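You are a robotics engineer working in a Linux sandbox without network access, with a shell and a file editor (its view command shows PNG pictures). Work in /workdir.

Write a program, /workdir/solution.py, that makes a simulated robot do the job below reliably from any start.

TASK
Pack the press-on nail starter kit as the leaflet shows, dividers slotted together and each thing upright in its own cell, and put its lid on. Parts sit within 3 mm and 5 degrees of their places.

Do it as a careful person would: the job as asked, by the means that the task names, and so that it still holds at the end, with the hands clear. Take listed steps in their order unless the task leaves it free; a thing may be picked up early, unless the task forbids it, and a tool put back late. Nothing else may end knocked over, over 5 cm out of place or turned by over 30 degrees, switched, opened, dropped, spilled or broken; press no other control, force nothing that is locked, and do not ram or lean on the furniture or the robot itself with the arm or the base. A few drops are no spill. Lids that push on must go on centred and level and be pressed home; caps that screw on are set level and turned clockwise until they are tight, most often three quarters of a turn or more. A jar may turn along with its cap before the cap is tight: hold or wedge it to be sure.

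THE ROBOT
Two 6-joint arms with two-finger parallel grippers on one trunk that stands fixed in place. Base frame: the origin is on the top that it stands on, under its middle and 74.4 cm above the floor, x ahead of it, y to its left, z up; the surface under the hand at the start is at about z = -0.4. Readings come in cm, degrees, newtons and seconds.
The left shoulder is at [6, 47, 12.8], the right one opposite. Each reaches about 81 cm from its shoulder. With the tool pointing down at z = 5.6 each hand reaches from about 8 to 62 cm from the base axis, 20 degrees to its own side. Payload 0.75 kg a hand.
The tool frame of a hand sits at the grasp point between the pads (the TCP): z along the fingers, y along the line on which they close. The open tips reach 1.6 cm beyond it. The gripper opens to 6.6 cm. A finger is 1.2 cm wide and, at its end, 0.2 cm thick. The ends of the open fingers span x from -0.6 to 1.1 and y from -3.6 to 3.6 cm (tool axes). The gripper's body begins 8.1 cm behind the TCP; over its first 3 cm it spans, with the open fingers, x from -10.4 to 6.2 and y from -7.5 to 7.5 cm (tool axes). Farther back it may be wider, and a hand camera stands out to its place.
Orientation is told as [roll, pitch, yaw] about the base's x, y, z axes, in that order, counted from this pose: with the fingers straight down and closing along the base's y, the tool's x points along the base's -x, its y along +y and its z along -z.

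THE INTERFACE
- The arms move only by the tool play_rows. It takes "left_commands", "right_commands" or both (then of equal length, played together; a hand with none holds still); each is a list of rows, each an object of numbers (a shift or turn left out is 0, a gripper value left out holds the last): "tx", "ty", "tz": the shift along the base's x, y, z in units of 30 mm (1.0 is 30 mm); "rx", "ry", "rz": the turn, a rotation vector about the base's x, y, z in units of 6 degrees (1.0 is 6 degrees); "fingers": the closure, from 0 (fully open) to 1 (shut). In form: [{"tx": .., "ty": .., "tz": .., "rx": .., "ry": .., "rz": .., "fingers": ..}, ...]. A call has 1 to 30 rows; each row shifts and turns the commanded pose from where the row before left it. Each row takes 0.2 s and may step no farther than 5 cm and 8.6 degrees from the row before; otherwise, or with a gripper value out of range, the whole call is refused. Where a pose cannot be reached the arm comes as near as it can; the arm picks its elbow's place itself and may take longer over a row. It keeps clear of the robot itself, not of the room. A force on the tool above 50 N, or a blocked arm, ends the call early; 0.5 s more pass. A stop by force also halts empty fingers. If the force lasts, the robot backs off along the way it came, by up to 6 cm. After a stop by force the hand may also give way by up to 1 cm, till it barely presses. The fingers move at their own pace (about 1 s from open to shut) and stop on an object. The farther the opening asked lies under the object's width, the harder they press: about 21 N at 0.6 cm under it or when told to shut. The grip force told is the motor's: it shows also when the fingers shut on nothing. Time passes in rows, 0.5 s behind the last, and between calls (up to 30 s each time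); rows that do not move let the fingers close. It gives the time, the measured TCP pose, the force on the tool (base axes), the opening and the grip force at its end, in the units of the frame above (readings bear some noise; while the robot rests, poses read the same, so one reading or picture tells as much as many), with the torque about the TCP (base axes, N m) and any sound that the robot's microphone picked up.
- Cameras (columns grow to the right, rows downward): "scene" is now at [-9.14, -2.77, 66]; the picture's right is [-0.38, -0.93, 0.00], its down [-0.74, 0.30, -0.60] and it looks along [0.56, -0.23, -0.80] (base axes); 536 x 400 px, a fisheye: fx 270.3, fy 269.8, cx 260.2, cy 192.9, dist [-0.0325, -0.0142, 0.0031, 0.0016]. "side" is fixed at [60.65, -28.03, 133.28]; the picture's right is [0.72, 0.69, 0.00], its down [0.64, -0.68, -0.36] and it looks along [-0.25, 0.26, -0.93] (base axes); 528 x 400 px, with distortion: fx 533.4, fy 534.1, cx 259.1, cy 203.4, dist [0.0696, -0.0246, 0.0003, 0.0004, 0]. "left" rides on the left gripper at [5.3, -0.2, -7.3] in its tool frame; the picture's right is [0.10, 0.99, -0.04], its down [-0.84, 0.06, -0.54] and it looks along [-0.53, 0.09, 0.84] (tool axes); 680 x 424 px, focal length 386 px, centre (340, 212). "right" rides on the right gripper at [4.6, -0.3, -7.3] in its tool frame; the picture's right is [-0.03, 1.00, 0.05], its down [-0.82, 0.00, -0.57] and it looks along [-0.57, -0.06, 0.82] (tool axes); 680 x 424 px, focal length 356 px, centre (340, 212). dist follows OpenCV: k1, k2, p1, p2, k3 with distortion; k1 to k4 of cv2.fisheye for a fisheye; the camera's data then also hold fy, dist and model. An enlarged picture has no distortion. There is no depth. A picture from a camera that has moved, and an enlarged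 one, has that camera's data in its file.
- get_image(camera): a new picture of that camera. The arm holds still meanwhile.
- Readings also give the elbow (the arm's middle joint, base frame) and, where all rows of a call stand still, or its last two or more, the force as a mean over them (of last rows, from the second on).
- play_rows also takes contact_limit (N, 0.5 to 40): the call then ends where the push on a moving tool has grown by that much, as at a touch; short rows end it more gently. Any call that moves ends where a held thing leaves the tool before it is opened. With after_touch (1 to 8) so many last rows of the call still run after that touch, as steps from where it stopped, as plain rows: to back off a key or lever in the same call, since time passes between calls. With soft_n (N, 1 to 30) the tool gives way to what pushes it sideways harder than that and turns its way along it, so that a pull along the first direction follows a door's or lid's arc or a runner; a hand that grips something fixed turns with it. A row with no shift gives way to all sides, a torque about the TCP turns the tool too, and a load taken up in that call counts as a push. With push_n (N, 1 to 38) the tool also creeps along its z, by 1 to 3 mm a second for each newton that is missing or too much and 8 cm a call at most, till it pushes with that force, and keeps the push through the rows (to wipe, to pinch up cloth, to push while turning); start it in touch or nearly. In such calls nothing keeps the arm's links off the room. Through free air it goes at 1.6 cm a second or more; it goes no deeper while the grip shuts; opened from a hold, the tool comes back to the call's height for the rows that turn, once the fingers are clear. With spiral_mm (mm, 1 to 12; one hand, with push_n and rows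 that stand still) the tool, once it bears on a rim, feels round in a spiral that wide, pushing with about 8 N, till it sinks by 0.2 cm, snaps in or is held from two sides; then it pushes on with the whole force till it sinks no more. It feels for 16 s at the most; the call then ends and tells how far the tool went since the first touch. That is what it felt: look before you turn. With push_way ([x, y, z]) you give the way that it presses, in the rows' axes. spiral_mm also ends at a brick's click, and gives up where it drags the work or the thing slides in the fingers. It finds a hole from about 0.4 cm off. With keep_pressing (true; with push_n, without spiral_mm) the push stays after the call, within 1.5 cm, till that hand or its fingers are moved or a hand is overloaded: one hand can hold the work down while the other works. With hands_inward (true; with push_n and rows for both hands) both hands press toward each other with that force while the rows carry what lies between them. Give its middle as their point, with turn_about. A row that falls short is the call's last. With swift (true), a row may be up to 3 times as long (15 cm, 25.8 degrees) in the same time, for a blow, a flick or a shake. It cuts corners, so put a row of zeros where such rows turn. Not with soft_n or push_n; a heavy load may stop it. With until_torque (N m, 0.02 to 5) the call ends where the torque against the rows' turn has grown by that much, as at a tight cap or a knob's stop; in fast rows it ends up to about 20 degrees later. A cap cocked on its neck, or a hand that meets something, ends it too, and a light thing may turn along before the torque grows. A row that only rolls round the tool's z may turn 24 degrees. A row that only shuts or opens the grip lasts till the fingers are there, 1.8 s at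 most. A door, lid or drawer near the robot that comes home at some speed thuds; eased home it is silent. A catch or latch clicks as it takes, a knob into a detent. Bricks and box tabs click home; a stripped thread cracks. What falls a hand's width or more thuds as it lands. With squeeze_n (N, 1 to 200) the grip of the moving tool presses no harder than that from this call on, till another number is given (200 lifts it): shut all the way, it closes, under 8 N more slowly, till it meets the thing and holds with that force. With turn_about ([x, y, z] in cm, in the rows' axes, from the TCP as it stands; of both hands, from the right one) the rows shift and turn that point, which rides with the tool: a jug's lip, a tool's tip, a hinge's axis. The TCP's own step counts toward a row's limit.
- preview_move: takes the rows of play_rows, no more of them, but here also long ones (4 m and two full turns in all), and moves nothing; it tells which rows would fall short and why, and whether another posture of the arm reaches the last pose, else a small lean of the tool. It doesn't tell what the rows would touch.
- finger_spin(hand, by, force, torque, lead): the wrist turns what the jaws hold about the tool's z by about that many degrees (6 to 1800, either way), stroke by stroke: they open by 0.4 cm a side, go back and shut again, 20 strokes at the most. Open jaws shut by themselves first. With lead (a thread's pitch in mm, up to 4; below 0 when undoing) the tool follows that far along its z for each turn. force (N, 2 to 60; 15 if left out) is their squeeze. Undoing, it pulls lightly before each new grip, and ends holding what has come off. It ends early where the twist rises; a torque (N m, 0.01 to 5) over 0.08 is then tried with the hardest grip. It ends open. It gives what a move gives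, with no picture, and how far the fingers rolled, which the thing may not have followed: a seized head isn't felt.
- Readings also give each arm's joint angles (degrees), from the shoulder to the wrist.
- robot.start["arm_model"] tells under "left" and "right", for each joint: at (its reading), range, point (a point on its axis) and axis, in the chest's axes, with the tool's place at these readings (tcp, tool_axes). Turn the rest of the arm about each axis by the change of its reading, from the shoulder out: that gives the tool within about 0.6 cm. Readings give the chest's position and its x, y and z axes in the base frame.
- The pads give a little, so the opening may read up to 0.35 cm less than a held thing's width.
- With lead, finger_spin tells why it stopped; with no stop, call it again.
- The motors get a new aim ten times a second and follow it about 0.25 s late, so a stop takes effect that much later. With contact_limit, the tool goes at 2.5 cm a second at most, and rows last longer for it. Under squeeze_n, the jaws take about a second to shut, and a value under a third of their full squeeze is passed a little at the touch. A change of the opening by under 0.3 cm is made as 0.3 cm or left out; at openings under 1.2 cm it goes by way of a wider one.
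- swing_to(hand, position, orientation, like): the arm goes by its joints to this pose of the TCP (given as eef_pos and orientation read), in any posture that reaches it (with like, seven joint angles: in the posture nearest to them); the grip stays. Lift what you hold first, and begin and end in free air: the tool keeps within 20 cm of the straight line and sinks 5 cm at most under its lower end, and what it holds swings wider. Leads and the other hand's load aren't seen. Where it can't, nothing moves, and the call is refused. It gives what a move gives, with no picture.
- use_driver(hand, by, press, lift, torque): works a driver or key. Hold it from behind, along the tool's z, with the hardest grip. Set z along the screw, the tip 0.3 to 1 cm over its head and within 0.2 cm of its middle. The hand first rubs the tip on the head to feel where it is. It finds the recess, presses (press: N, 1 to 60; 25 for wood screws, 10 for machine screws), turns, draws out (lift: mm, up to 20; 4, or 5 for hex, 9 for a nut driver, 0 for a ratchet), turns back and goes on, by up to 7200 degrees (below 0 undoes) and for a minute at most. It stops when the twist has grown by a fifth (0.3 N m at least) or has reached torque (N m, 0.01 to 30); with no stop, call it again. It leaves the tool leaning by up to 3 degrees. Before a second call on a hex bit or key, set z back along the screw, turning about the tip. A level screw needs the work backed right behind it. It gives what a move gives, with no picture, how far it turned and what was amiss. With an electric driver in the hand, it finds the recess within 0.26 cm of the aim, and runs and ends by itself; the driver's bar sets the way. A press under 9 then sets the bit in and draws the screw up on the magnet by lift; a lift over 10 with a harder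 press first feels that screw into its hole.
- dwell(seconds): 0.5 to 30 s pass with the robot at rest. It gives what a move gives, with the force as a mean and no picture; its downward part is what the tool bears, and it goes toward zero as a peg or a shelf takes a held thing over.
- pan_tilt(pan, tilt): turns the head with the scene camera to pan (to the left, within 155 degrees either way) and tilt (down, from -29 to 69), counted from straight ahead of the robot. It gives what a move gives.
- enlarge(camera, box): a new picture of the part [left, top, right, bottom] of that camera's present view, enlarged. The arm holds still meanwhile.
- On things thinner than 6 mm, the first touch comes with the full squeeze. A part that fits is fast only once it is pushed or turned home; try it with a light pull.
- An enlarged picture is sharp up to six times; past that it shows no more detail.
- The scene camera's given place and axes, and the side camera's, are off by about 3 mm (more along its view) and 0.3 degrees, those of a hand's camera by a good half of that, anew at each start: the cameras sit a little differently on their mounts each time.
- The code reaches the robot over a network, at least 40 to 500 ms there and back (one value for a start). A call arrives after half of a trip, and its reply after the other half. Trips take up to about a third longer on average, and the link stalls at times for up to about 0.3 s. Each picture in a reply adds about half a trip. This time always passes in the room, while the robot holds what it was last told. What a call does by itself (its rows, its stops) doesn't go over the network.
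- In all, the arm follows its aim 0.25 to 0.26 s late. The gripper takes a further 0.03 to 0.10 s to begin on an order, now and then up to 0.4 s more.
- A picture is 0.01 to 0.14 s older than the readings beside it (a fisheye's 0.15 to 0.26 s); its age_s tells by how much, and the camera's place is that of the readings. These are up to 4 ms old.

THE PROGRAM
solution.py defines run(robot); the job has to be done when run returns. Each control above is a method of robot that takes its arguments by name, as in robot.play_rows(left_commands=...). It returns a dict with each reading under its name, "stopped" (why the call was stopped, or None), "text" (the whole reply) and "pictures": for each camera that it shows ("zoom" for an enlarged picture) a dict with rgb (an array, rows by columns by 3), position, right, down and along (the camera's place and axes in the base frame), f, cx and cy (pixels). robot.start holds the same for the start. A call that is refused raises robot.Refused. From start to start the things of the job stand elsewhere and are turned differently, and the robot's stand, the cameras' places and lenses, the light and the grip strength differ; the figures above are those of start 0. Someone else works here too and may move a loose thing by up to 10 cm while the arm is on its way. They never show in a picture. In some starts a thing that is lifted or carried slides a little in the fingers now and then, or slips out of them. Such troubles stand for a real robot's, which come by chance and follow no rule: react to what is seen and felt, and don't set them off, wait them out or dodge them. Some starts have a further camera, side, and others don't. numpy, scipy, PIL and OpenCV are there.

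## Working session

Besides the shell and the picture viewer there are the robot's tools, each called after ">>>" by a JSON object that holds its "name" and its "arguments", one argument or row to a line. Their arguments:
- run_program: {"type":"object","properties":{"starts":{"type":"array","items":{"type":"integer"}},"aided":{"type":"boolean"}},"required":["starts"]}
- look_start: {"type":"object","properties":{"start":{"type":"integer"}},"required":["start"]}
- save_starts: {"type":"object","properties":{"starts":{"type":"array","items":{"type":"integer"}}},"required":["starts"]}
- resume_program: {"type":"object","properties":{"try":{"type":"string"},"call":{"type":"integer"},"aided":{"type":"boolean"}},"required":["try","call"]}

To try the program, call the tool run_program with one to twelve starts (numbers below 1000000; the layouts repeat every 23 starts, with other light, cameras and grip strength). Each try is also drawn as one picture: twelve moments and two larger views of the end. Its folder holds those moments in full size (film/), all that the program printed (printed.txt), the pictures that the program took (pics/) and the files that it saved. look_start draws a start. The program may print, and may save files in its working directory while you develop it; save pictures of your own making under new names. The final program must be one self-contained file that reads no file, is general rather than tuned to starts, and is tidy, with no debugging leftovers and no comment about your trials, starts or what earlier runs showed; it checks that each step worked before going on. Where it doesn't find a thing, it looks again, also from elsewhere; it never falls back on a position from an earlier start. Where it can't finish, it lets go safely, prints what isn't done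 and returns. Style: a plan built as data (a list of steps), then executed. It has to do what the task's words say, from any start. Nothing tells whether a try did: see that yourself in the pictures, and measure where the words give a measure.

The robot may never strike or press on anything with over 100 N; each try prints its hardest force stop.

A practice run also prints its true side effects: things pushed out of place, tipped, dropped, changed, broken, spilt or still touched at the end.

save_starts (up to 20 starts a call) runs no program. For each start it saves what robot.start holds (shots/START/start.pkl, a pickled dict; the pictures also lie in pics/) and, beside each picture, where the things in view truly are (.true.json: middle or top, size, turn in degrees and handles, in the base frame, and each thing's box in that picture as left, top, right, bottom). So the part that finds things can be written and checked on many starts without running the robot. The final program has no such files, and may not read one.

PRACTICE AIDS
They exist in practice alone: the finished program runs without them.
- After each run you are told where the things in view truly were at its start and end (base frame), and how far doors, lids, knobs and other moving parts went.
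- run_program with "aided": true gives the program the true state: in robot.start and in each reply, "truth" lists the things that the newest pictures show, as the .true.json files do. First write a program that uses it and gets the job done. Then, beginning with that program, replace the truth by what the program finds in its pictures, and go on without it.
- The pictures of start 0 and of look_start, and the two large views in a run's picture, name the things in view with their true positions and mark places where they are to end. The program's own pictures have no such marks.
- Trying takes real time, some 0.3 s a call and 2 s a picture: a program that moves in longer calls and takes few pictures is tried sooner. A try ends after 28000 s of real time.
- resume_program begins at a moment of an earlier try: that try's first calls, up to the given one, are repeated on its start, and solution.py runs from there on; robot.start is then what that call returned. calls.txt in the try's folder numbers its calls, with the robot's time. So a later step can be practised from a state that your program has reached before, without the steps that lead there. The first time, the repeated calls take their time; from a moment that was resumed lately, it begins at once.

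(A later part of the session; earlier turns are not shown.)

```bash
cd /workdir && cat src/40_arm.py src/45_plan.py
```

```text
# ---------------------------------------------------------------- the arms

DOWN = twist([0, 0, 0, 0, np.pi, 0])
JOINT_AXES = (2, 1, 1, 2, 1, 2)
FULL_OPENING = 6.6
TIP, PAD_MIDDLE = 1.56, 0.3

# In the tool's frame: the rail, the housing, the camera and the wrist.
BULK = Shape([block((-3, 3), (-7.8, 7.8), (-10.4, -7.4)), block((-10.8, -3), (-2.6, 2.6), (-17, -10.5)),
              block((3, 6.9), (-1.3, 1.3), (-9.6, -6.8)), block((-3.8, 2.8), (-2.8, 2.8), (-22, -10.4))])
# Cross sections of a finger: z, the span in x, and the span outward from its pad.
FINGER = np.array([(TIP, -0.23, 0.79, 0.03, 0.16), (-2.4, -1.8, 1.72, 0.48, 1.45),
                   (-4.3, -2.3, 3.0, 0.6, 2.3), (-6.5, -2.6, 3.0, 0.75, 2.65)])


def finger_points(opening, side, sections=FINGER):
    return np.array([(x, side * (opening / 2 + y), z) for z, low, high, inner, outer in sections
                     for x in (low, (low + high) / 2, high) for y in (inner, outer)])


class Trouble(Exception):
    """Something is not as it should be for going on."""


class Linkage:
    """An arm as its readings have it. Angles count from an arm that points straight up."""

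    def __init__(self, start, hand):
        model = start["arm_model"][hand]
        points = np.array([model["point"][k] for k in (1, 3, 5)] + [model["tcp"]])
        self.shoulder = start["chest position"] + points[0] @ np.array(start["chest axes"])
        self.upper, self.fore, self.hand = norm(np.diff(points, axis=0))

    def frames(self, q):
        """The frame of each joint and, last, that of the tool."""
        pose, frames = at(*self.shoulder), []
        for angle, axis, length in zip(q, JOINT_AXES, (0, self.upper, self.fore, 0, 0, self.hand)):
            frames.append(pose @ twist(angle * np.eye(6)[3 + axis]))
            pose = frames[-1] @ at(z=length)
        return np.array(frames + [pose])

    def pose(self, q):
        return self.frames(q)[-1]

    def solve(self, pose):
        """Joint angles for a tool pose; the elbow comes out straight if it is out of reach."""
        upper, fore = self.upper, self.fore
        wrist = pose[:3, 3] - self.hand * pose[:3, 2] - self.shoulder
        bend = np.arccos(np.clip((wrist @ wrist - upper ** 2 - fore ** 2) / (2 * upper * fore), -1, 1))
        lean = np.arctan2(norm(wrist[:2]), wrist[2]) - np.arctan2(fore * np.sin(bend), upper + fore * np.cos(bend))
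        swing = np.arctan2(wrist[1], wrist[0])
        rest = twist([0, 0, 0, 0, -lean - bend, 0]) @ at(yaw=-swing) @ pose
        return np.array([swing, lean, bend, np.arctan2(rest[1, 2], rest[0, 2]),
                         np.arccos(np.clip(rest[2, 2], -1, 1)), np.arctan2(rest[2, 1], -rest[2, 0])])

    def jacobian(self, q):
        """Per joint: the tool's shift in the base's axes and its turn in its own."""
        frames = self.frames(q)
        axes = frames[range(6), :3, JOINT_AXES]
        return np.hstack([np.cross(axes, frames[6, :3, 3] - frames[:6, :3, 3]), axes @ frames[6, :3, :3]]).T

    def levers(self, q):
        """The lever that the arm's weight has on each joint, in forearm lengths."""
        frames = self.frames(q)
        axes = frames[range(6), :3, JOINT_AXES]
        arms = apply(frames[6], [0, 0, -self.hand / 2]) - frames[:6, :3, 3]
        arms[1] += 0.55 * (frames[2, :3, 3] - frames[1, :3, 3])
        return (axes[:, 0] * arms[:, 1] - axes[:, 1] * arms[:, 0]) / self.fore


class Calibration:
    """Where the tool truly is for given readings; a Kalman filter fed by the hand camera."""

    OFFSET, FLEX, BASE, TOOL, LOCAL = (slice(k, k + 6) for k in range(0, 30, 6))
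    SPREAD = np.concatenate([
        np.array([0.8, 0.8, 0.8, 2.5, 2.5, 2.5]) * DEG, np.array([0, 0.4, 0.4, 1, 1, 0]) * DEG,
        [0.6] * 3 + [0.4 * DEG] * 3, [0.06] * 3 + [0.25 * DEG] * 3, [0.06] * 3 + [0.15 * DEG] * 3, [0.01]])

    def __init__(self, linkage):
        self.linkage, self.q = linkage, np.zeros(6)
        self.state, self.covariance = np.zeros(len(self.SPREAD)), np.diag(self.SPREAD ** 2)

    def pose(self, q, change=0.0):
        state = self.state + change
        pose = self.linkage.pose(q + state[self.OFFSET] + state[self.FLEX] * self.linkage.levers(q))
        pose[:3, 3] *= 1 + state[-1]
        return twist(state[self.BASE]) @ pose @ twist(state[self.TOOL] + state[self.LOCAL])

    def solve(self, pose):
        state = self.state
        pose = inverse(twist(state[self.BASE])) @ pose @ inverse(twist(state[self.TOOL] + state[self.LOCAL]))
        pose[:3, 3] /= 1 + state[-1]
        q = self.linkage.solve(pose) - state[self.OFFSET]
        return q - state[self.FLEX] * self.linkage.levers(q)

    def sensitivity(self):
        back = inverse(self.pose(self.q))
        return np.array([untwist(back @ self.pose(self.q, 1e-5 * e)) for e in np.eye(len(self.state))]).T / 1e-5

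    def predict(self, q):
        """Lets the local correction fade with the way gone. Returns the tool's pose and covariance."""
        kept = np.ones(len(self.state))
        kept[self.LOCAL] = 0.93 * np.exp(-np.sum(((q - self.q) / [0.5, 0.7, 0.7, 1, 1, 2]) ** 2))
        self.q, self.state = q, self.state * kept
        self.covariance = self.covariance * np.outer(kept, kept) + np.diag((1 - kept ** 2) * self.SPREAD ** 2)
        sensitivity = self.sensitivity()
        return self.pose(q), sensitivity @ self.covariance @ sensitivity.T

    def correct(self, pose, covariance):
        """Takes in the tool's pose and covariance from a fit that began with the prediction."""
        sensitivity = self.sensitivity()
        predicted = sensitivity @ self.covariance @ sensitivity.T
        gain = self.covariance @ sensitivity.T @ np.linalg.inv(predicted)
        self.state = self.state + gain @ untwist(inverse(self.pose(self.q)) @ pose)
        self.state = self.state + gain @ untwist(inverse(self.pose(self.q)) @ pose)
        self.covariance = self.covariance - gain @ (predicted - covariance) @ gain.T


class Motors:
    """Turns wanted joint angles into rows, leading each joint by its sag and its friction.

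    Both are learnt from the readings, and so is the commanded pose, which the robot does not tell.
    """

    SAG, FRICTION = slice(6, 12), slice(12, 18)

    def __init__(self, linkage, q):
        self.linkage = linkage
        self.state = np.r_[np.zeros(6), 0, 0.59, 0.56, 1.5, 1.5, 0, 0.26, 0.58, 0.46, 0.11, 0.1, 0.32] * DEG
        self.covariance = np.diag((0.15 * self.state) ** 2)
        self.anchor(q, 0.3)

    def anchor(self, q, doubt):
        """Guesses the commanded pose anew from where the arm rests."""
        self.command = self.linkage.pose(q + 0.8 * self.state[self.SAG] * self.linkage.levers(q))
        self.covariance = block_diag(np.diag([doubt] * 3 + [1.5 * doubt * DEG] * 3) ** 2, self.covariance[6:, 6:])
        self.direction = np.zeros(6)

    def rows(self, q, path):
        rows = []
        for aim in path:
            self.direction = np.sign(aim - q) * (np.abs(aim - q) > np.array([4, 5, 6, 8, 8, 12]) * 0.01 * DEG)
            q = np.where(self.direction, aim, q)
            lead = self.state[self.SAG] * self.linkage.levers(aim) + self.state[self.FRICTION] * self.direction
            command = self.linkage.pose(aim + lead)
            step = np.r_[(command - self.command)[:3, 3] / 3, untwist(command @ inverse(self.command))[3:] / (6 * DEG)]
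            pieces = int(max(norm(step[:3]) / 1.6, norm(step[3:]) / 1.4)) + 1
            rows += [dict(zip(("tx", "ty", "tz", "rx", "ry", "rz"), map(float, step / pieces)))] * pieces
            self.command = command
        return rows

    def learn(self, before, q):
        """Learns from how far the joints that have just moved freely trail the command."""
        to_joints = np.linalg.pinv(self.linkage.jacobian(q))
        model = np.hstack([-to_joints, np.diag(self.linkage.levers(q)), np.diag(self.direction)])
        noise = to_joints @ np.diag([0.05] * 3 + [0.1 * DEG] * 3) ** 2 @ to_joints.T + np.eye(6) * (0.11 * DEG) ** 2
        self.covariance[:6, :6] += np.diag([0.015] * 3 + [0.02 * DEG] * 3) ** 2
        surprise = wrap(self.linkage.solve(self.command) - q) - model @ self.state
        expected = model @ self.covariance @ model.T + noise
        use = ((q - before) * self.direction > 0.1 * DEG) & (surprise ** 2 < 12 * expected.diagonal())
        if use.any():
            gain = self.covariance @ model[use].T @ np.linalg.inv(expected[np.ix_(use, use)])
            self.state = self.state + gain @ surprise[use]
            self.covariance = self.covariance - gain @ model[use] @ self.covariance
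            self.command = at(*self.state[:3]) @ self.command @ twist([0, 0, 0, *self.state[3:6]])
            self.state[:6] = 0


class Arm:
    """One arm with its gripper and camera. Poses given to it are true ones."""

    def __init__(self, robot, hand):
        self.robot, self.hand = robot, hand
        self.linkage = Linkage(robot.start, hand)
        self.calibration = Calibration(self.linkage)
        self.tool = Body(np.eye(4))
        self.held, self.grasp, self.attempts = None, None, 0
        self.read(robot.start)
        self.motors = Motors(self.linkage, self.q)
        self.mount = inverse(self.tool.pose) @ View(robot.start["pictures"][hand]).pose
        self.rest = at(*self.linkage.shoulder * [1, 0.96, 0] + [20, 0, 28]) @ DOWN

    def read(self, reply):
        pose = at(*reply[self.hand + "_eef_pos"])
        pose[:3, :3] = Rotation.from_euler("xyz", reply[self.hand + "_orientation"], degrees=True).as_matrix()
        self.q = self.linkage.solve(pose @ DOWN)
        self.tool.pose = self.calibration.pose(self.q)
        self.opening = reply[self.hand + "_gripper_width"]

    def play(self, rows, **options):
        try:
            reply = self.robot.play_rows(**{self.hand + "_commands": rows}, **options)
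            self.read(reply)
            reason = reply["stopped"]
        except self.robot.Refused as refusal:
            reason = refusal
        if reason:
            self.motors.anchor(self.q, 1.0)
            raise Trouble(f"the {self.hand} arm stopped: {reason}")

    def follow(self, path, touching=False):
        """Goes through these joint angles, one row each."""
        before = self.q
        rows = self.motors.rows(self.q, path)
        for first in range(0, len(rows), 30):
            self.play(rows[first:first + 30])
        if not touching:
            self.motors.learn(before, self.q)

    def line(self, start, end, pace):
        """Joint angles along a straight line, at a pace in cm a row."""
        shift, turn = end[:3, 3] - start[:3, 3], untwist(inverse(start) @ end)[3:]
        count = int(max(norm(shift), norm(turn) * 20) / pace) + 1
        return [self.calibration.solve(at(*share * shift) @ start @ twist([0, 0, 0, *share * turn]))
                for share in np.arange(1, count + 1) / count]

    def move(self, pose, pace=1.0, touching=False):
        self.follow(self.line(self.tool.pose, pose, pace), touching)

    def align(self, pose, points, play, offset=np.eye(4), pace=1.0):
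        """Brings a frame, offset from the tool, to a pose, until its points are right within a play along its axes."""
        self.move(pose @ inverse(offset), pace)
        goal, extra = self.calibration.solve(pose @ inverse(offset)), np.zeros(6)
        for patience in np.linspace(1, 1.8, 10):
            if np.all(np.abs(apply(inverse(pose) @ self.tool.pose @ offset, points) - points) < np.multiply(play, patience)):
                break
            before = self.q
            self.follow([goal + extra])
            stuck = (goal - self.q) * np.sign(goal - before) > 0.5 * np.abs(goal - before)
            extra = np.clip(extra + 0.6 * (goal - self.q), -0.3 * DEG, 0.3 * DEG) * stuck

    def set_fingers(self, opening):
        if abs(opening - self.opening) > 0.15:
            self.play([{"fingers": float(np.clip(1 - opening / FULL_OPENING, 0, 1))}])

    def shut(self):
        """Shuts the fingers slowly, so that nothing is jolted, and then grips firmly."""
        for squeeze in (5, 200):
            self.play([{"fingers": 1.0}], squeeze_n=squeeze)

    def view(self):
        view = View(self.robot.get_image(camera=self.hand)["pictures"][self.hand])
        view.pose, view.parent = self.mount, self.tool
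        return view

    def hide_fingers(self, view, margin):
        for side, sections in itertools.product(SIDES, zip(FINGER, FINGER[1:])):
            view.hide(apply(self.tool.pose, finger_points(self.opening, side, sections)), margin)

    def hide(self, view):
        """Marks what the whole arm covers in a head view."""
        self.hide_fingers(view, 0.002 * view.f)
        for solid in BULK.solids:
            view.hide(apply(self.tool.pose, solid), 0.002 * view.f)
        joints = self.linkage.frames(self.q)[[1, 2, 4], :3, 3]
        ball = 4.5 * unit(np.array(list(itertools.product((-1, 0, 1), repeat=3))))
        for ends in (joints[:2], joints[1:]):
            view.hide((ends[:, None] + ball).reshape(-1, 3), 1)

    def find_mount(self):
        """Corrects the camera's place on the gripper by the outlines of the open fingers."""
        view, scene = self.view(), Scene()
        scene.ground, scene.tones["finger"] = tone(np.full((2, 2, 3), 170)), tone([COLOURS["finger"]] * 2)
        fingers = Body(np.eye(4), Shape([(finger_points(self.opening, s, FINGER[:2]), "finger") for s in SIDES]), self.tool)
        for side in SIDES:
            view.hide(apply(self.tool.pose, finger_points(self.opening, side, FINGER[1:])), 8)
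        fit(scene, [(view, fingers)], {view: np.diag([0.16] * 3 + [0.2 * DEG] * 3) ** 2}, (26, 18, 12, 8, 5, 3, 2, 2))
        found = support(view, scene.edges(view, fingers), 2.5).mean() > 0.5
        if found:
            self.mount = view.pose
        return found


# ---------------------------------------------------------------- choosing grasps and ways

# pose: the tool in the part's frame; opening: of the fingers before and after they hold it.
Grasp = namedtuple("Grasp", "pose width opening")
# A pose to leave a part in, at an extra cost, coming down by some rise.
End = namedtuple("End", "extra pose rise step")
Route = namedtuple("Route", "cost arm grasp source destination end", defaults=[None] * 5)
BULK_POINTS = np.vstack([np.linspace(*BULK.points[ends], 6) for ends in BULK.ends])
FINGER_SECTIONS = np.vstack([np.linspace(*FINGER[:2], 10), np.linspace(*FINGER[1:3], 4)[1:], FINGER[3]])
CONTACT = 0.6
PADS = at(PAD_MIDDLE, 0, TIP - CONTACT)


def alike(part, pose):
    """All poses in which the part looks as it does in this one."""
    turns = part.kind.turns or 24
    return [pose @ at(yaw=2 * np.pi * k / turns) for k in range(turns)]


def grasps(part, tilts):
    flips = (0, np.pi) if part.kind.turns == 1 else (0,)
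    for grip, flip, tilt in itertools.product(part.kind.grips, flips, tilts):
        spot = at(grip.x * part.scale, 0, grip.z * part.scale + CONTACT, grip.yaw + flip)
        pose = spot @ twist([0, 0, 0, 0, tilt, 0]) @ DOWN @ inverse(PADS)
        width = grip.width * part.scale
        yield Grasp(pose, width, max(width + 0.7, 1.3))


def clearance(points, obstacles, enough):
    """The least distance from these points to the obstacles, up to what is enough."""
    for body in obstacles:
        near = points[norm(points - body.middle()) < body.shape.radius + enough]
        if len(near):
            enough = min(enough, body.shape.distance(apply(inverse(body.world()), near)).min())
    return enough


def strain(arm, pose):
    """How awkward a tool pose is for an arm; infinite if it is out of its range."""
    _, _, bend, roll, pitch, spin = np.abs(arm.calibration.solve(pose)) / DEG
    if not (24 < bend < 135 and roll < 110 and 22 < pitch < 119 and spin < 165):
        return np.inf
    return (max(45 - bend, 0) / 12) ** 2 + (max(35 - pitch, 0) / 10) ** 2 + (max(spin - 150, 0) / 15) ** 2


class Planner:
    """Weighs the ways of moving one part, with everything else where it is now."""

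    def __init__(self, scene, arms, part):
        self.arms, self.part, self.costs = arms, part, {}
        self.obstacles = scene.others(part) + [Body(np.eye(4), STANDS)]
        self.obstacles.append(Body(at(z=scene.table), Shape([block((-20, 90), (-70, 70), (-5, 0))])))

    def cost(self, arm, pose, opening, rise):
        """How poor a pose is for gripping or letting go, if the tool must rise so far from it."""
        key = (arm.hand, pose.round(3).tobytes(), opening, rise)
        if key not in self.costs:
            cost = max(strain(arm, pose), strain(arm, at(z=rise) @ pose))
            if cost < np.inf:
                fingers = np.vstack([finger_points(opening, side, FINGER_SECTIONS) for side in SIDES])
                finger_room = clearance(apply(pose, fingers), self.obstacles, 0.6)
                bulk_room = clearance(apply(pose, BULK_POINTS), self.obstacles, 2.5)
                cost += ((0.6 - finger_room) / 0.4) ** 4 + (2.5 - bulk_room) ** 2
                cost += (np.arccos(min(-pose[2, 2], 1)) / (28 * DEG)) ** 2
                housing_in_view = max(unit(pose[:2, 3] + [9, 0]) @ unit(pose[:2, 0]) + 0.4, 0)
                cost += 1.2 * housing_in_view ** 2 + 0.1 * (1 + pose[0, 0])
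                cost += np.inf if finger_room < -0.15 or bulk_room < 0.6 else 0
            self.costs[key] = cost
        return self.costs[key]

    def best_end(self, arm, grasp, ends):
        """The least cost of a grasp at any of the ends, with the part's pose and the end for it."""
        return min(((end.extra + self.cost(arm, pose @ grasp.pose, grasp.opening, end.rise), pose, end)
                    for end in ends if end.extra < np.inf for pose in alike(self.part, end.pose)),
                   key=lambda entry: entry[0])

    def route(self, source, ends, holder=None):
        """The best arm and grasp for taking the part from a pose to one of the ends."""
        if holder:
            grasp = holder.grasp._replace(pose=inverse(self.part.pose))
            leaving, *end = self.best_end(holder, grasp, ends)
            return Route(leaving, holder, grasp, source, *end)
        best = Route(np.inf)
        tilts = (0, 12, -12, 24, -24, 34, -34) if source[2, 2] > 0.7 else (35, -35, 45, -45, 55, -55)
        for arm, grasp in itertools.product(self.arms, grasps(self.part, np.array(tilts) * DEG)):
            taking, start, _ = self.best_end(arm, grasp, [End(0, source, 7.0, None)])
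            if taking < best.cost:
                leaving, *end = self.best_end(arm, grasp, ends)
                if taking + leaving < best.cost:
                    best = Route(taking + leaving, arm, grasp, start, *end)
        return best


def sweep(arm, start, end):
    """Joint angles for a smooth swing between two poses that does not dip on the way."""
    first, last = arm.calibration.solve(start), arm.calibration.solve(end)
    turn = np.abs(last - first) / DEG
    count = int(1.3 * max(norm(end[:3, 3] - start[:3, 3]) / 3.8, (turn[0] + turn[5]) / 8, turn.max() / 7)) + 1
    path = []
    for time in np.arange(1, count + 1) / count:
        share = time - np.sin(2 * np.pi * time) / 20
        pose = arm.calibration.pose(first + share * (last - first))
        pose[2, 3] = start[2, 3] + share * (end[2, 3] - start[2, 3])
        path.append(arm.calibration.solve(pose))
    return path


def way(scene, arm, end):
    """Joint angles that take the tool up, over everything and clear of the leaflet, and down to a pose."""
    load = np.vstack([finger_points(arm.opening, side) for side in SIDES])
    if arm.held:
        load = np.vstack([load, apply(arm.held.pose, arm.held.shape.points)])
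    standing = scene.others(arm.tool)
    tall = [body for body in standing if body.name == "leaflet"] + [Body(np.eye(4), STANDS)]
    top = max([apply(body.world(), body.shape.points)[:, 2].max() for body in standing if body not in tall], default=0)
    start = arm.tool.pose
    first, last = (at(z=max(top + 2 - apply(pose, load)[:, 2].min(), 0)) @ pose for pose in (start, end))
    best = (-np.inf, None)
    for back in (0, 5, 10, 15):
        turning_x = max(first[0, 3], last[0, 3]) - back
        stops = [first] + [at(x=turning_x - pose[0, 3]) @ pose for pose in (first, last) if pose[0, 3] > turning_x] + [last]
        path = [q for ends in zip(stops, stops[1:]) for q in sweep(arm, *ends)]
        room = [clearance(apply(arm.calibration.pose(q), np.vstack([load, BULK_POINTS])), tall, 3.0) for q in path]
        best = max(best, (min(room) - 0.05 * back, path), key=lambda entry: entry[0])
        if min(room) == 3.0:
            break
    rise = arm.line(start, first, 1.2) if first[2, 3] > start[2, 3] else []
    sink = arm.line(last, end, 1.2) if last[2, 3] > end[2, 3] else []
    return rise + best[1] + sink
```

```bash
cd /workdir && cat src/30_vision.py
```

```text
# ---------------------------------------------------------------- edge fitting

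# From log RGB to (brightness, red against green, yellow against blue). Differences
# of these do not depend on a camera's exposure or colour cast.
TONE = np.array([[0.3, 0.3, 0.3], [0.71, -0.71, 0.0], [0.41, 0.41, -0.82]], np.float32)
SIDE_SHADE = 0.35
PIXEL_NOISE = 1.5
MAP_CORNER, MAP_SIZE, MAP_CELL = np.array([0.0, -52.0]), np.array([74.0, 104.0]), 0.5


def tone(rgb):
    return np.log(np.asarray(rgb, np.float32) + 12) @ TONE.T


class View(Body):
    """A pinhole picture together with the frame of its camera."""

    def __init__(self, picture):
        pose = at(*picture["position"])
        axes = np.array([picture["right"], picture["down"], picture["along"]]).T
        pose[:3, :3] = Rotation.from_matrix(axes).as_matrix()
        super().__init__(pose)
        self.f, self.centre = picture["f"], np.array([picture["cx"], picture["cy"]]) - 0.5
        self.rgb = cv2.GaussianBlur(picture["rgb"].astype(np.float32), (0, 0), 0.7)
        self.size = np.array(self.rgb.shape[1::-1])
        self.clear = np.ones(self.rgb.shape[:2], np.float32)

    def project(self, points):
        local = apply(inverse(self.world()), points)
        return local[..., :2] / np.maximum(local[..., 2:], 0.2) * self.f + self.centre

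    def rays(self, pixels):
        flat = (pixels - self.centre) / self.f
        return unit(np.concatenate([flat, np.ones_like(flat[..., :1])], -1)) @ self.world()[:3, :3].T

    def on_plane(self, pixels, z):
        eye, rays = self.world()[:3, 3], self.rays(pixels)
        return eye + rays * (z - eye[2]) / np.minimum(rays[..., 2:], -0.05)

    def hide(self, points, margin):
        """Marks what lies behind the hull of these points as not to be used."""
        hull = cv2.convexHull(np.clip(self.project(points), -2e4, 2e4).astype(np.int32))
        cv2.fillConvexPoly(self.clear, hull, 0)
        cv2.polylines(self.clear, [hull], True, 0, 2 * int(margin) + 1)


def lookup(image, pixels):
    """Bilinear samples of an image at an array of pixels; 0 outside it."""
    flat = pixels.reshape(-1, 2).astype(np.float32)
    grid = np.resize(flat, (len(flat) // 1000 + 1, 1000, 2))
    values = cv2.remap(image, grid, None, cv2.INTER_LINEAR)
    return values.reshape(-1, *image.shape[2:])[:len(flat)].reshape(*pixels.shape[:-1], *image.shape[2:])


Edges = namedtuple("Edges", "body local along step")


def edge_points(view, body, spacing):
    """Evenly spread points on the outlines and sharp creases of a body's solids."""
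    eye = apply(inverse(body.world()), view.world()[:3, 3])
    shape = body.seen_from(eye)
    a, b = shape.points[shape.ends[:, 0]], shape.points[shape.ends[:, 1]]
    facing = (np.einsum("efk,ek->ef", shape.normals, eye - a) > 0).sum(1)
    sharp = (shape.normals[:, 0] * shape.normals[:, 1]).sum(1) < 0.45
    length = norm(b - a) * ((facing == 1) | ((facing == 2) & sharp))
    length *= norm(np.cross(unit(b - a), unit(eye - a)))
    total = np.cumsum(length)
    gap = spacing * norm(eye - shape.middle) / view.f
    marks = np.arange(gap / 2, total[-1], gap)
    edge = np.searchsorted(total, marks)
    share = ((total[edge] - marks) / length[edge])[:, None]
    return b[edge] + (a - b)[edge] * share, unit(b - a)[edge]


def across(view, points, along):
    """Pixels of points on edges, and the edges' normals in the picture."""
    pixels = view.project(points)
    tangent = unit(view.project(points + 0.01 * along) - pixels)
    return pixels, tangent[:, ::-1] * [1, -1]


def agreement(seen, step):
    """0 to 1: how well a seen step of tone matches the expected one, whose brightness is a bit uncertain."""
    light = np.clip(seen[..., 0], step[..., 0] - 0.08, step[..., 0] + 0.08)
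    size, wanted = norm(seen), np.sqrt(light ** 2 + step[..., 1] ** 2 + step[..., 2] ** 2)
    along = seen[..., 0] * light + seen[..., 1] * step[..., 1] + seen[..., 2] * step[..., 2]
    return (np.maximum(along, 0) / (wanted + 1e-6)) ** 2 / (size ** 2 + (0.03 + 0.2 * wanted) ** 2)


class Scene:
    """What stands on the table, and the tones in which each material shows on top and at the side."""

    def __init__(self):
        self.bodies = []
        self.table = -0.5
        self.tones = {material: tone(rgb) - [[0, 0, 0], [SIDE_SHADE, 0, 0]] for material, rgb in COLOURS.items()}
        self.ground = None

    def ground_tone(self, points):
        cells = np.clip((points[:, :2] - MAP_CORNER) / MAP_CELL, 0, np.array(self.ground.shape[1::-1]) - 1)
        return lookup(self.ground, cells)

    def render(self, view, pixels, bodies):
        """Distance and expected tone at these pixels."""
        eye, rays = view.world()[:3, 3], view.rays(pixels)
        depth = np.full(len(rays), np.inf)
        tones = self.ground_tone(view.on_plane(pixels, self.table))
        for body in bodies:
            near = np.flatnonzero(norm(np.cross(rays, body.middle() - eye)) < body.shape.radius)
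            if len(near):
                pose = body.world()
                origin = apply(inverse(pose), eye)
                reach, solid, normal = body.seen_from(origin).cast(origin, rays[near] @ pose[:3, :3])
                hit = reach < depth[near]
                top, side = np.stack([self.tones[m] for m in body.shape.materials], 1)[:, solid[hit]]
                level = np.maximum(normal[hit] @ pose[2, :3], 0)[:, None]
                depth[near[hit]], tones[near[hit]] = reach[hit], side + (top - side) * level
        return depth, tones

    def edges(self, view, body, spacing=5.0):
        """The body's edge points that show in a view, with the step of tone across each."""
        local, along = edge_points(view, body, spacing)
        pose = body.world()
        points = apply(pose, local)
        pixels, normal = across(view, points, along @ pose[:3, :3].T)
        keep = np.flatnonzero(lookup(view.clear, pixels) > 0.99)
        sides = np.vstack([pixels[keep] - 1.3 * normal[keep], pixels[keep] + 1.3 * normal[keep]])
        bodies = self.bodies + [body] * (body not in self.bodies)
        depth, tones = self.render(view, sides, bodies)
        beyond = depth.reshape(2, -1) - norm(points[keep] - view.world()[:3, 3])
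        step = tones[len(keep):] - tones[:len(keep)]
        shows = (np.abs(beyond).min(0) < 0.5) & (beyond.min(0) > -0.8) & (norm(step) > 0.1)
        keep = keep[shows]
        return Edges(body, local[keep], along[keep], step[shows])

    def load(self, body):
        """The body and all that rides on it."""
        return [body] + [other for other in self.bodies if other is not body and other.rides_on(body)]

    def others(self, body):
        return [other for other in self.bodies if not other.rides_on(body)]

    def bulk(self, body):
        """The body and those of its load that are about as large."""
        return [other for other in self.load(body) if other.shape.radius > 0.9 * body.shape.radius]

    def all_edges(self, view, body, spacing):
        """The edges of a body's bulk, in the body's frame."""
        columns = []
        for other in self.bulk(body):
            edges, pose = self.edges(view, other, spacing), inverse(body.world()) @ other.world()
            columns.append((apply(pose, edges.local), edges.along @ pose[:3, :3].T, edges.step))
        return Edges(body, *map(np.vstack, zip(*columns)))


def placed(view, edges):
    pose = edges.body.world()
    points = apply(pose, edges.local)
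    return (points, *across(view, points, edges.along @ pose[:3, :3].T))


def match(view, edges, reach):
    """For each edge point: the best pixel within reach along its normal, the normal, a score."""
    _, pixels, normal = placed(view, edges)
    offsets = np.arange(-int(reach) - 3, int(reach) + 4)
    line = pixels[:, None] + normal[:, None] * offsets[:, None]
    aside = (normal[:, ::-1] * [1.5, -1.5])[:, None]
    rgb = (lookup(view.rgb, line - aside) + lookup(view.rgb, line) + lookup(view.rgb, line + aside)) / 3
    clear = np.minimum(lookup(view.clear, line - aside), lookup(view.clear, line + aside)) > 0.99
    tones = tone(rgb)
    change = rgb[:, 2:] - rgb[:, :-2]
    slope = norm(change - 0.5 * change.mean(2, keepdims=True))
    left, mid, right = slope[:, :-2], slope[:, 1:-1], slope[:, 2:]
    score = agreement(tones[:, 4:] - tones[:, :-4], edges.step[:, None])
    score *= (mid >= left) & (mid > right) & clear[:, 4:] & clear[:, :-4]
    place = offsets[2:-2] + np.clip(0.5 * (right - left) / np.maximum(2 * mid - left - right, 1e-6), -1, 1)
    best = np.arange(len(pixels)), (score * np.exp(-(place / (reach + 0.5)) ** 2)).argmax(1)
    return pixels + normal * place[best][:, None], normal, score[best]


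def support(view, edges, within=1.5):
    """0 to 1 for each edge point: how clearly the picture shows it where it is expected."""
    if not len(edges.local):
        return np.zeros(0)
    found, _, score = match(view, edges, within)
    return score * (norm(found - placed(view, edges)[1]) < within)


def clarity(scene, views, bodies):
    """The mean support of these bodies' edges in these views; middling if none is in sight."""
    return np.mean(np.hstack([0.4] * 5 + [support(view, scene.edges(view, body), 2) for view in views for body in bodies]))


def spread(body, shift, height, tilt, yaw):
    """A covariance in the body's own axes, from spreads that are told in the room's."""
    axes = block_diag(*[body.world()[:3, :3]] * 2)
    return axes.T @ np.diag(np.maximum([shift, shift, height, tilt, tilt, yaw], 1e-4) ** 2) @ axes


def fit(scene, sights, free, reaches=(8, 5, 3, 2), priors=None):
    """Moves the free bodies until the models' edges lie on those in the pictures.

    sights lists (view, body) pairs; free gives for each body the covariance of its pose about
    its prior, along and about its own axes. Returns the covariances after the fit.
    """
    priors = {body: body.pose for body in free} | (priors or {})
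    normal_matrix = stiffness = np.linalg.inv(block_diag(*free.values()))
    for turn, reach in enumerate(reaches):
        if turn % 2 == 0:
            seen = [(view, scene.edges(view, body)) for view, body in sights]
        matches = [(view, edges, *match(view, edges, reach)) for view, edges in seen if len(edges.local)]
        for width in (0.7 * reach, 0.5 * reach, 0.35 * reach):
            normal_matrix = stiffness.copy()
            pull = stiffness @ np.concatenate([untwist(inverse(body.pose) @ priors[body]) for body in free])
            for view, edges, found, normal, score in matches:
                points, pixels, _ = placed(view, edges)
                camera = view.world()
                inward = -((pixels - view.centre) * normal).sum(1, keepdims=True)
                gradient = np.hstack([view.f * normal, inward]) @ camera[:3, :3].T
                gradient /= ((points - camera[:3, 3]) @ camera[:3, 2])[:, None]
                columns = []
                for body in free:
                    sign, pose = edges.body.rides_on(body) - view.rides_on(body), body.world()
                    columns += [sign * gradient @ pose[:3, :3],
                                sign * np.cross(points - pose[:3, 3], gradient) @ pose[:3, :3]]
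                jacobian = np.hstack(columns)
                miss = ((found - pixels) * normal).sum(1)
                weight = score / (1 + (miss / width) ** 2) ** 2 / PIXEL_NOISE ** 2
                normal_matrix += jacobian.T @ (jacobian * weight[:, None])
                pull += jacobian.T @ (weight * miss)
            for body, step in zip(free, np.linalg.solve(normal_matrix, pull).reshape(-1, 6)):
                body.pose = body.pose @ twist(step)
    covariance = np.linalg.inv(normal_matrix)
    return {body: covariance[6 * k:6 * k + 6, 6 * k:6 * k + 6] for k, body in enumerate(free)}


def slopes(view, blur):
    """The change of tone to the right and downward at each pixel, scaled to a step's height."""
    tones = cv2.GaussianBlur(tone(view.rgb), (0, 0), blur)
    clear = cv2.erode(view.clear, np.ones((2 * int(blur) + 3,) * 2, np.uint8), borderValue=0)
    down, right = np.gradient(tones, axis=(0, 1))
    return np.stack([right, down], 2) * (2.8 * blur * clear)[..., None, None]


def edge_scores(slope_map, pixels, normal, step):
    """Mean agreement of edge points with a picture, for each of several sets of pixels."""
    spots = np.rint(pixels).astype(int)
    height, width = slope_map.shape[:2]
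    there = slope_map[np.clip(spots[..., 1], 0, height - 1), np.clip(spots[..., 0], 0, width - 1)]
    normal = normal.astype(np.float32)
    return agreement(there[:, :, 0] * normal[:, :1] + there[:, :, 1] * normal[:, 1:], step).mean(1)


def square_grid(reach, pitch):
    line = pitch * np.arange(-int(reach / pitch), int(reach / pitch) + 1)
    return np.stack(np.meshgrid(line, line), -1).reshape(-1, 2)


def swivel(scene, view, bodies, angle):
    """Turns a hand camera's tool, by up to an angle, to where the bodies' edges agree best."""
    slope_map = slopes(view, 2.5)
    seen = [scene.edges(view, body, 12) for body in bodies]
    _, pixels, normal = (np.vstack(column) for column in zip(*[placed(view, edges) for edges in seen]))
    step = np.vstack([edges.step for edges in seen])
    shifts = square_grid(angle * view.f, 4)
    best = (0, np.zeros(3))
    for roll in np.unique(square_grid(angle, 1.5 * DEG)) if len(step) else []:
        spin = at(yaw=roll)[:2, :2]
        rolled = (pixels - view.centre) @ spin.T + view.centre
        scores = edge_scores(slope_map, rolled + shifts[:, None], normal @ spin.T, step)
        if scores.max() > best[0]:
            right, down = shifts[scores.argmax()] / view.f
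            best = (scores.max(), [0.9 * down, -0.9 * right, -roll])
    view.parent.pose = view.world() @ twist([0, 0, 0, *best[1]]) @ inverse(view.pose)
```

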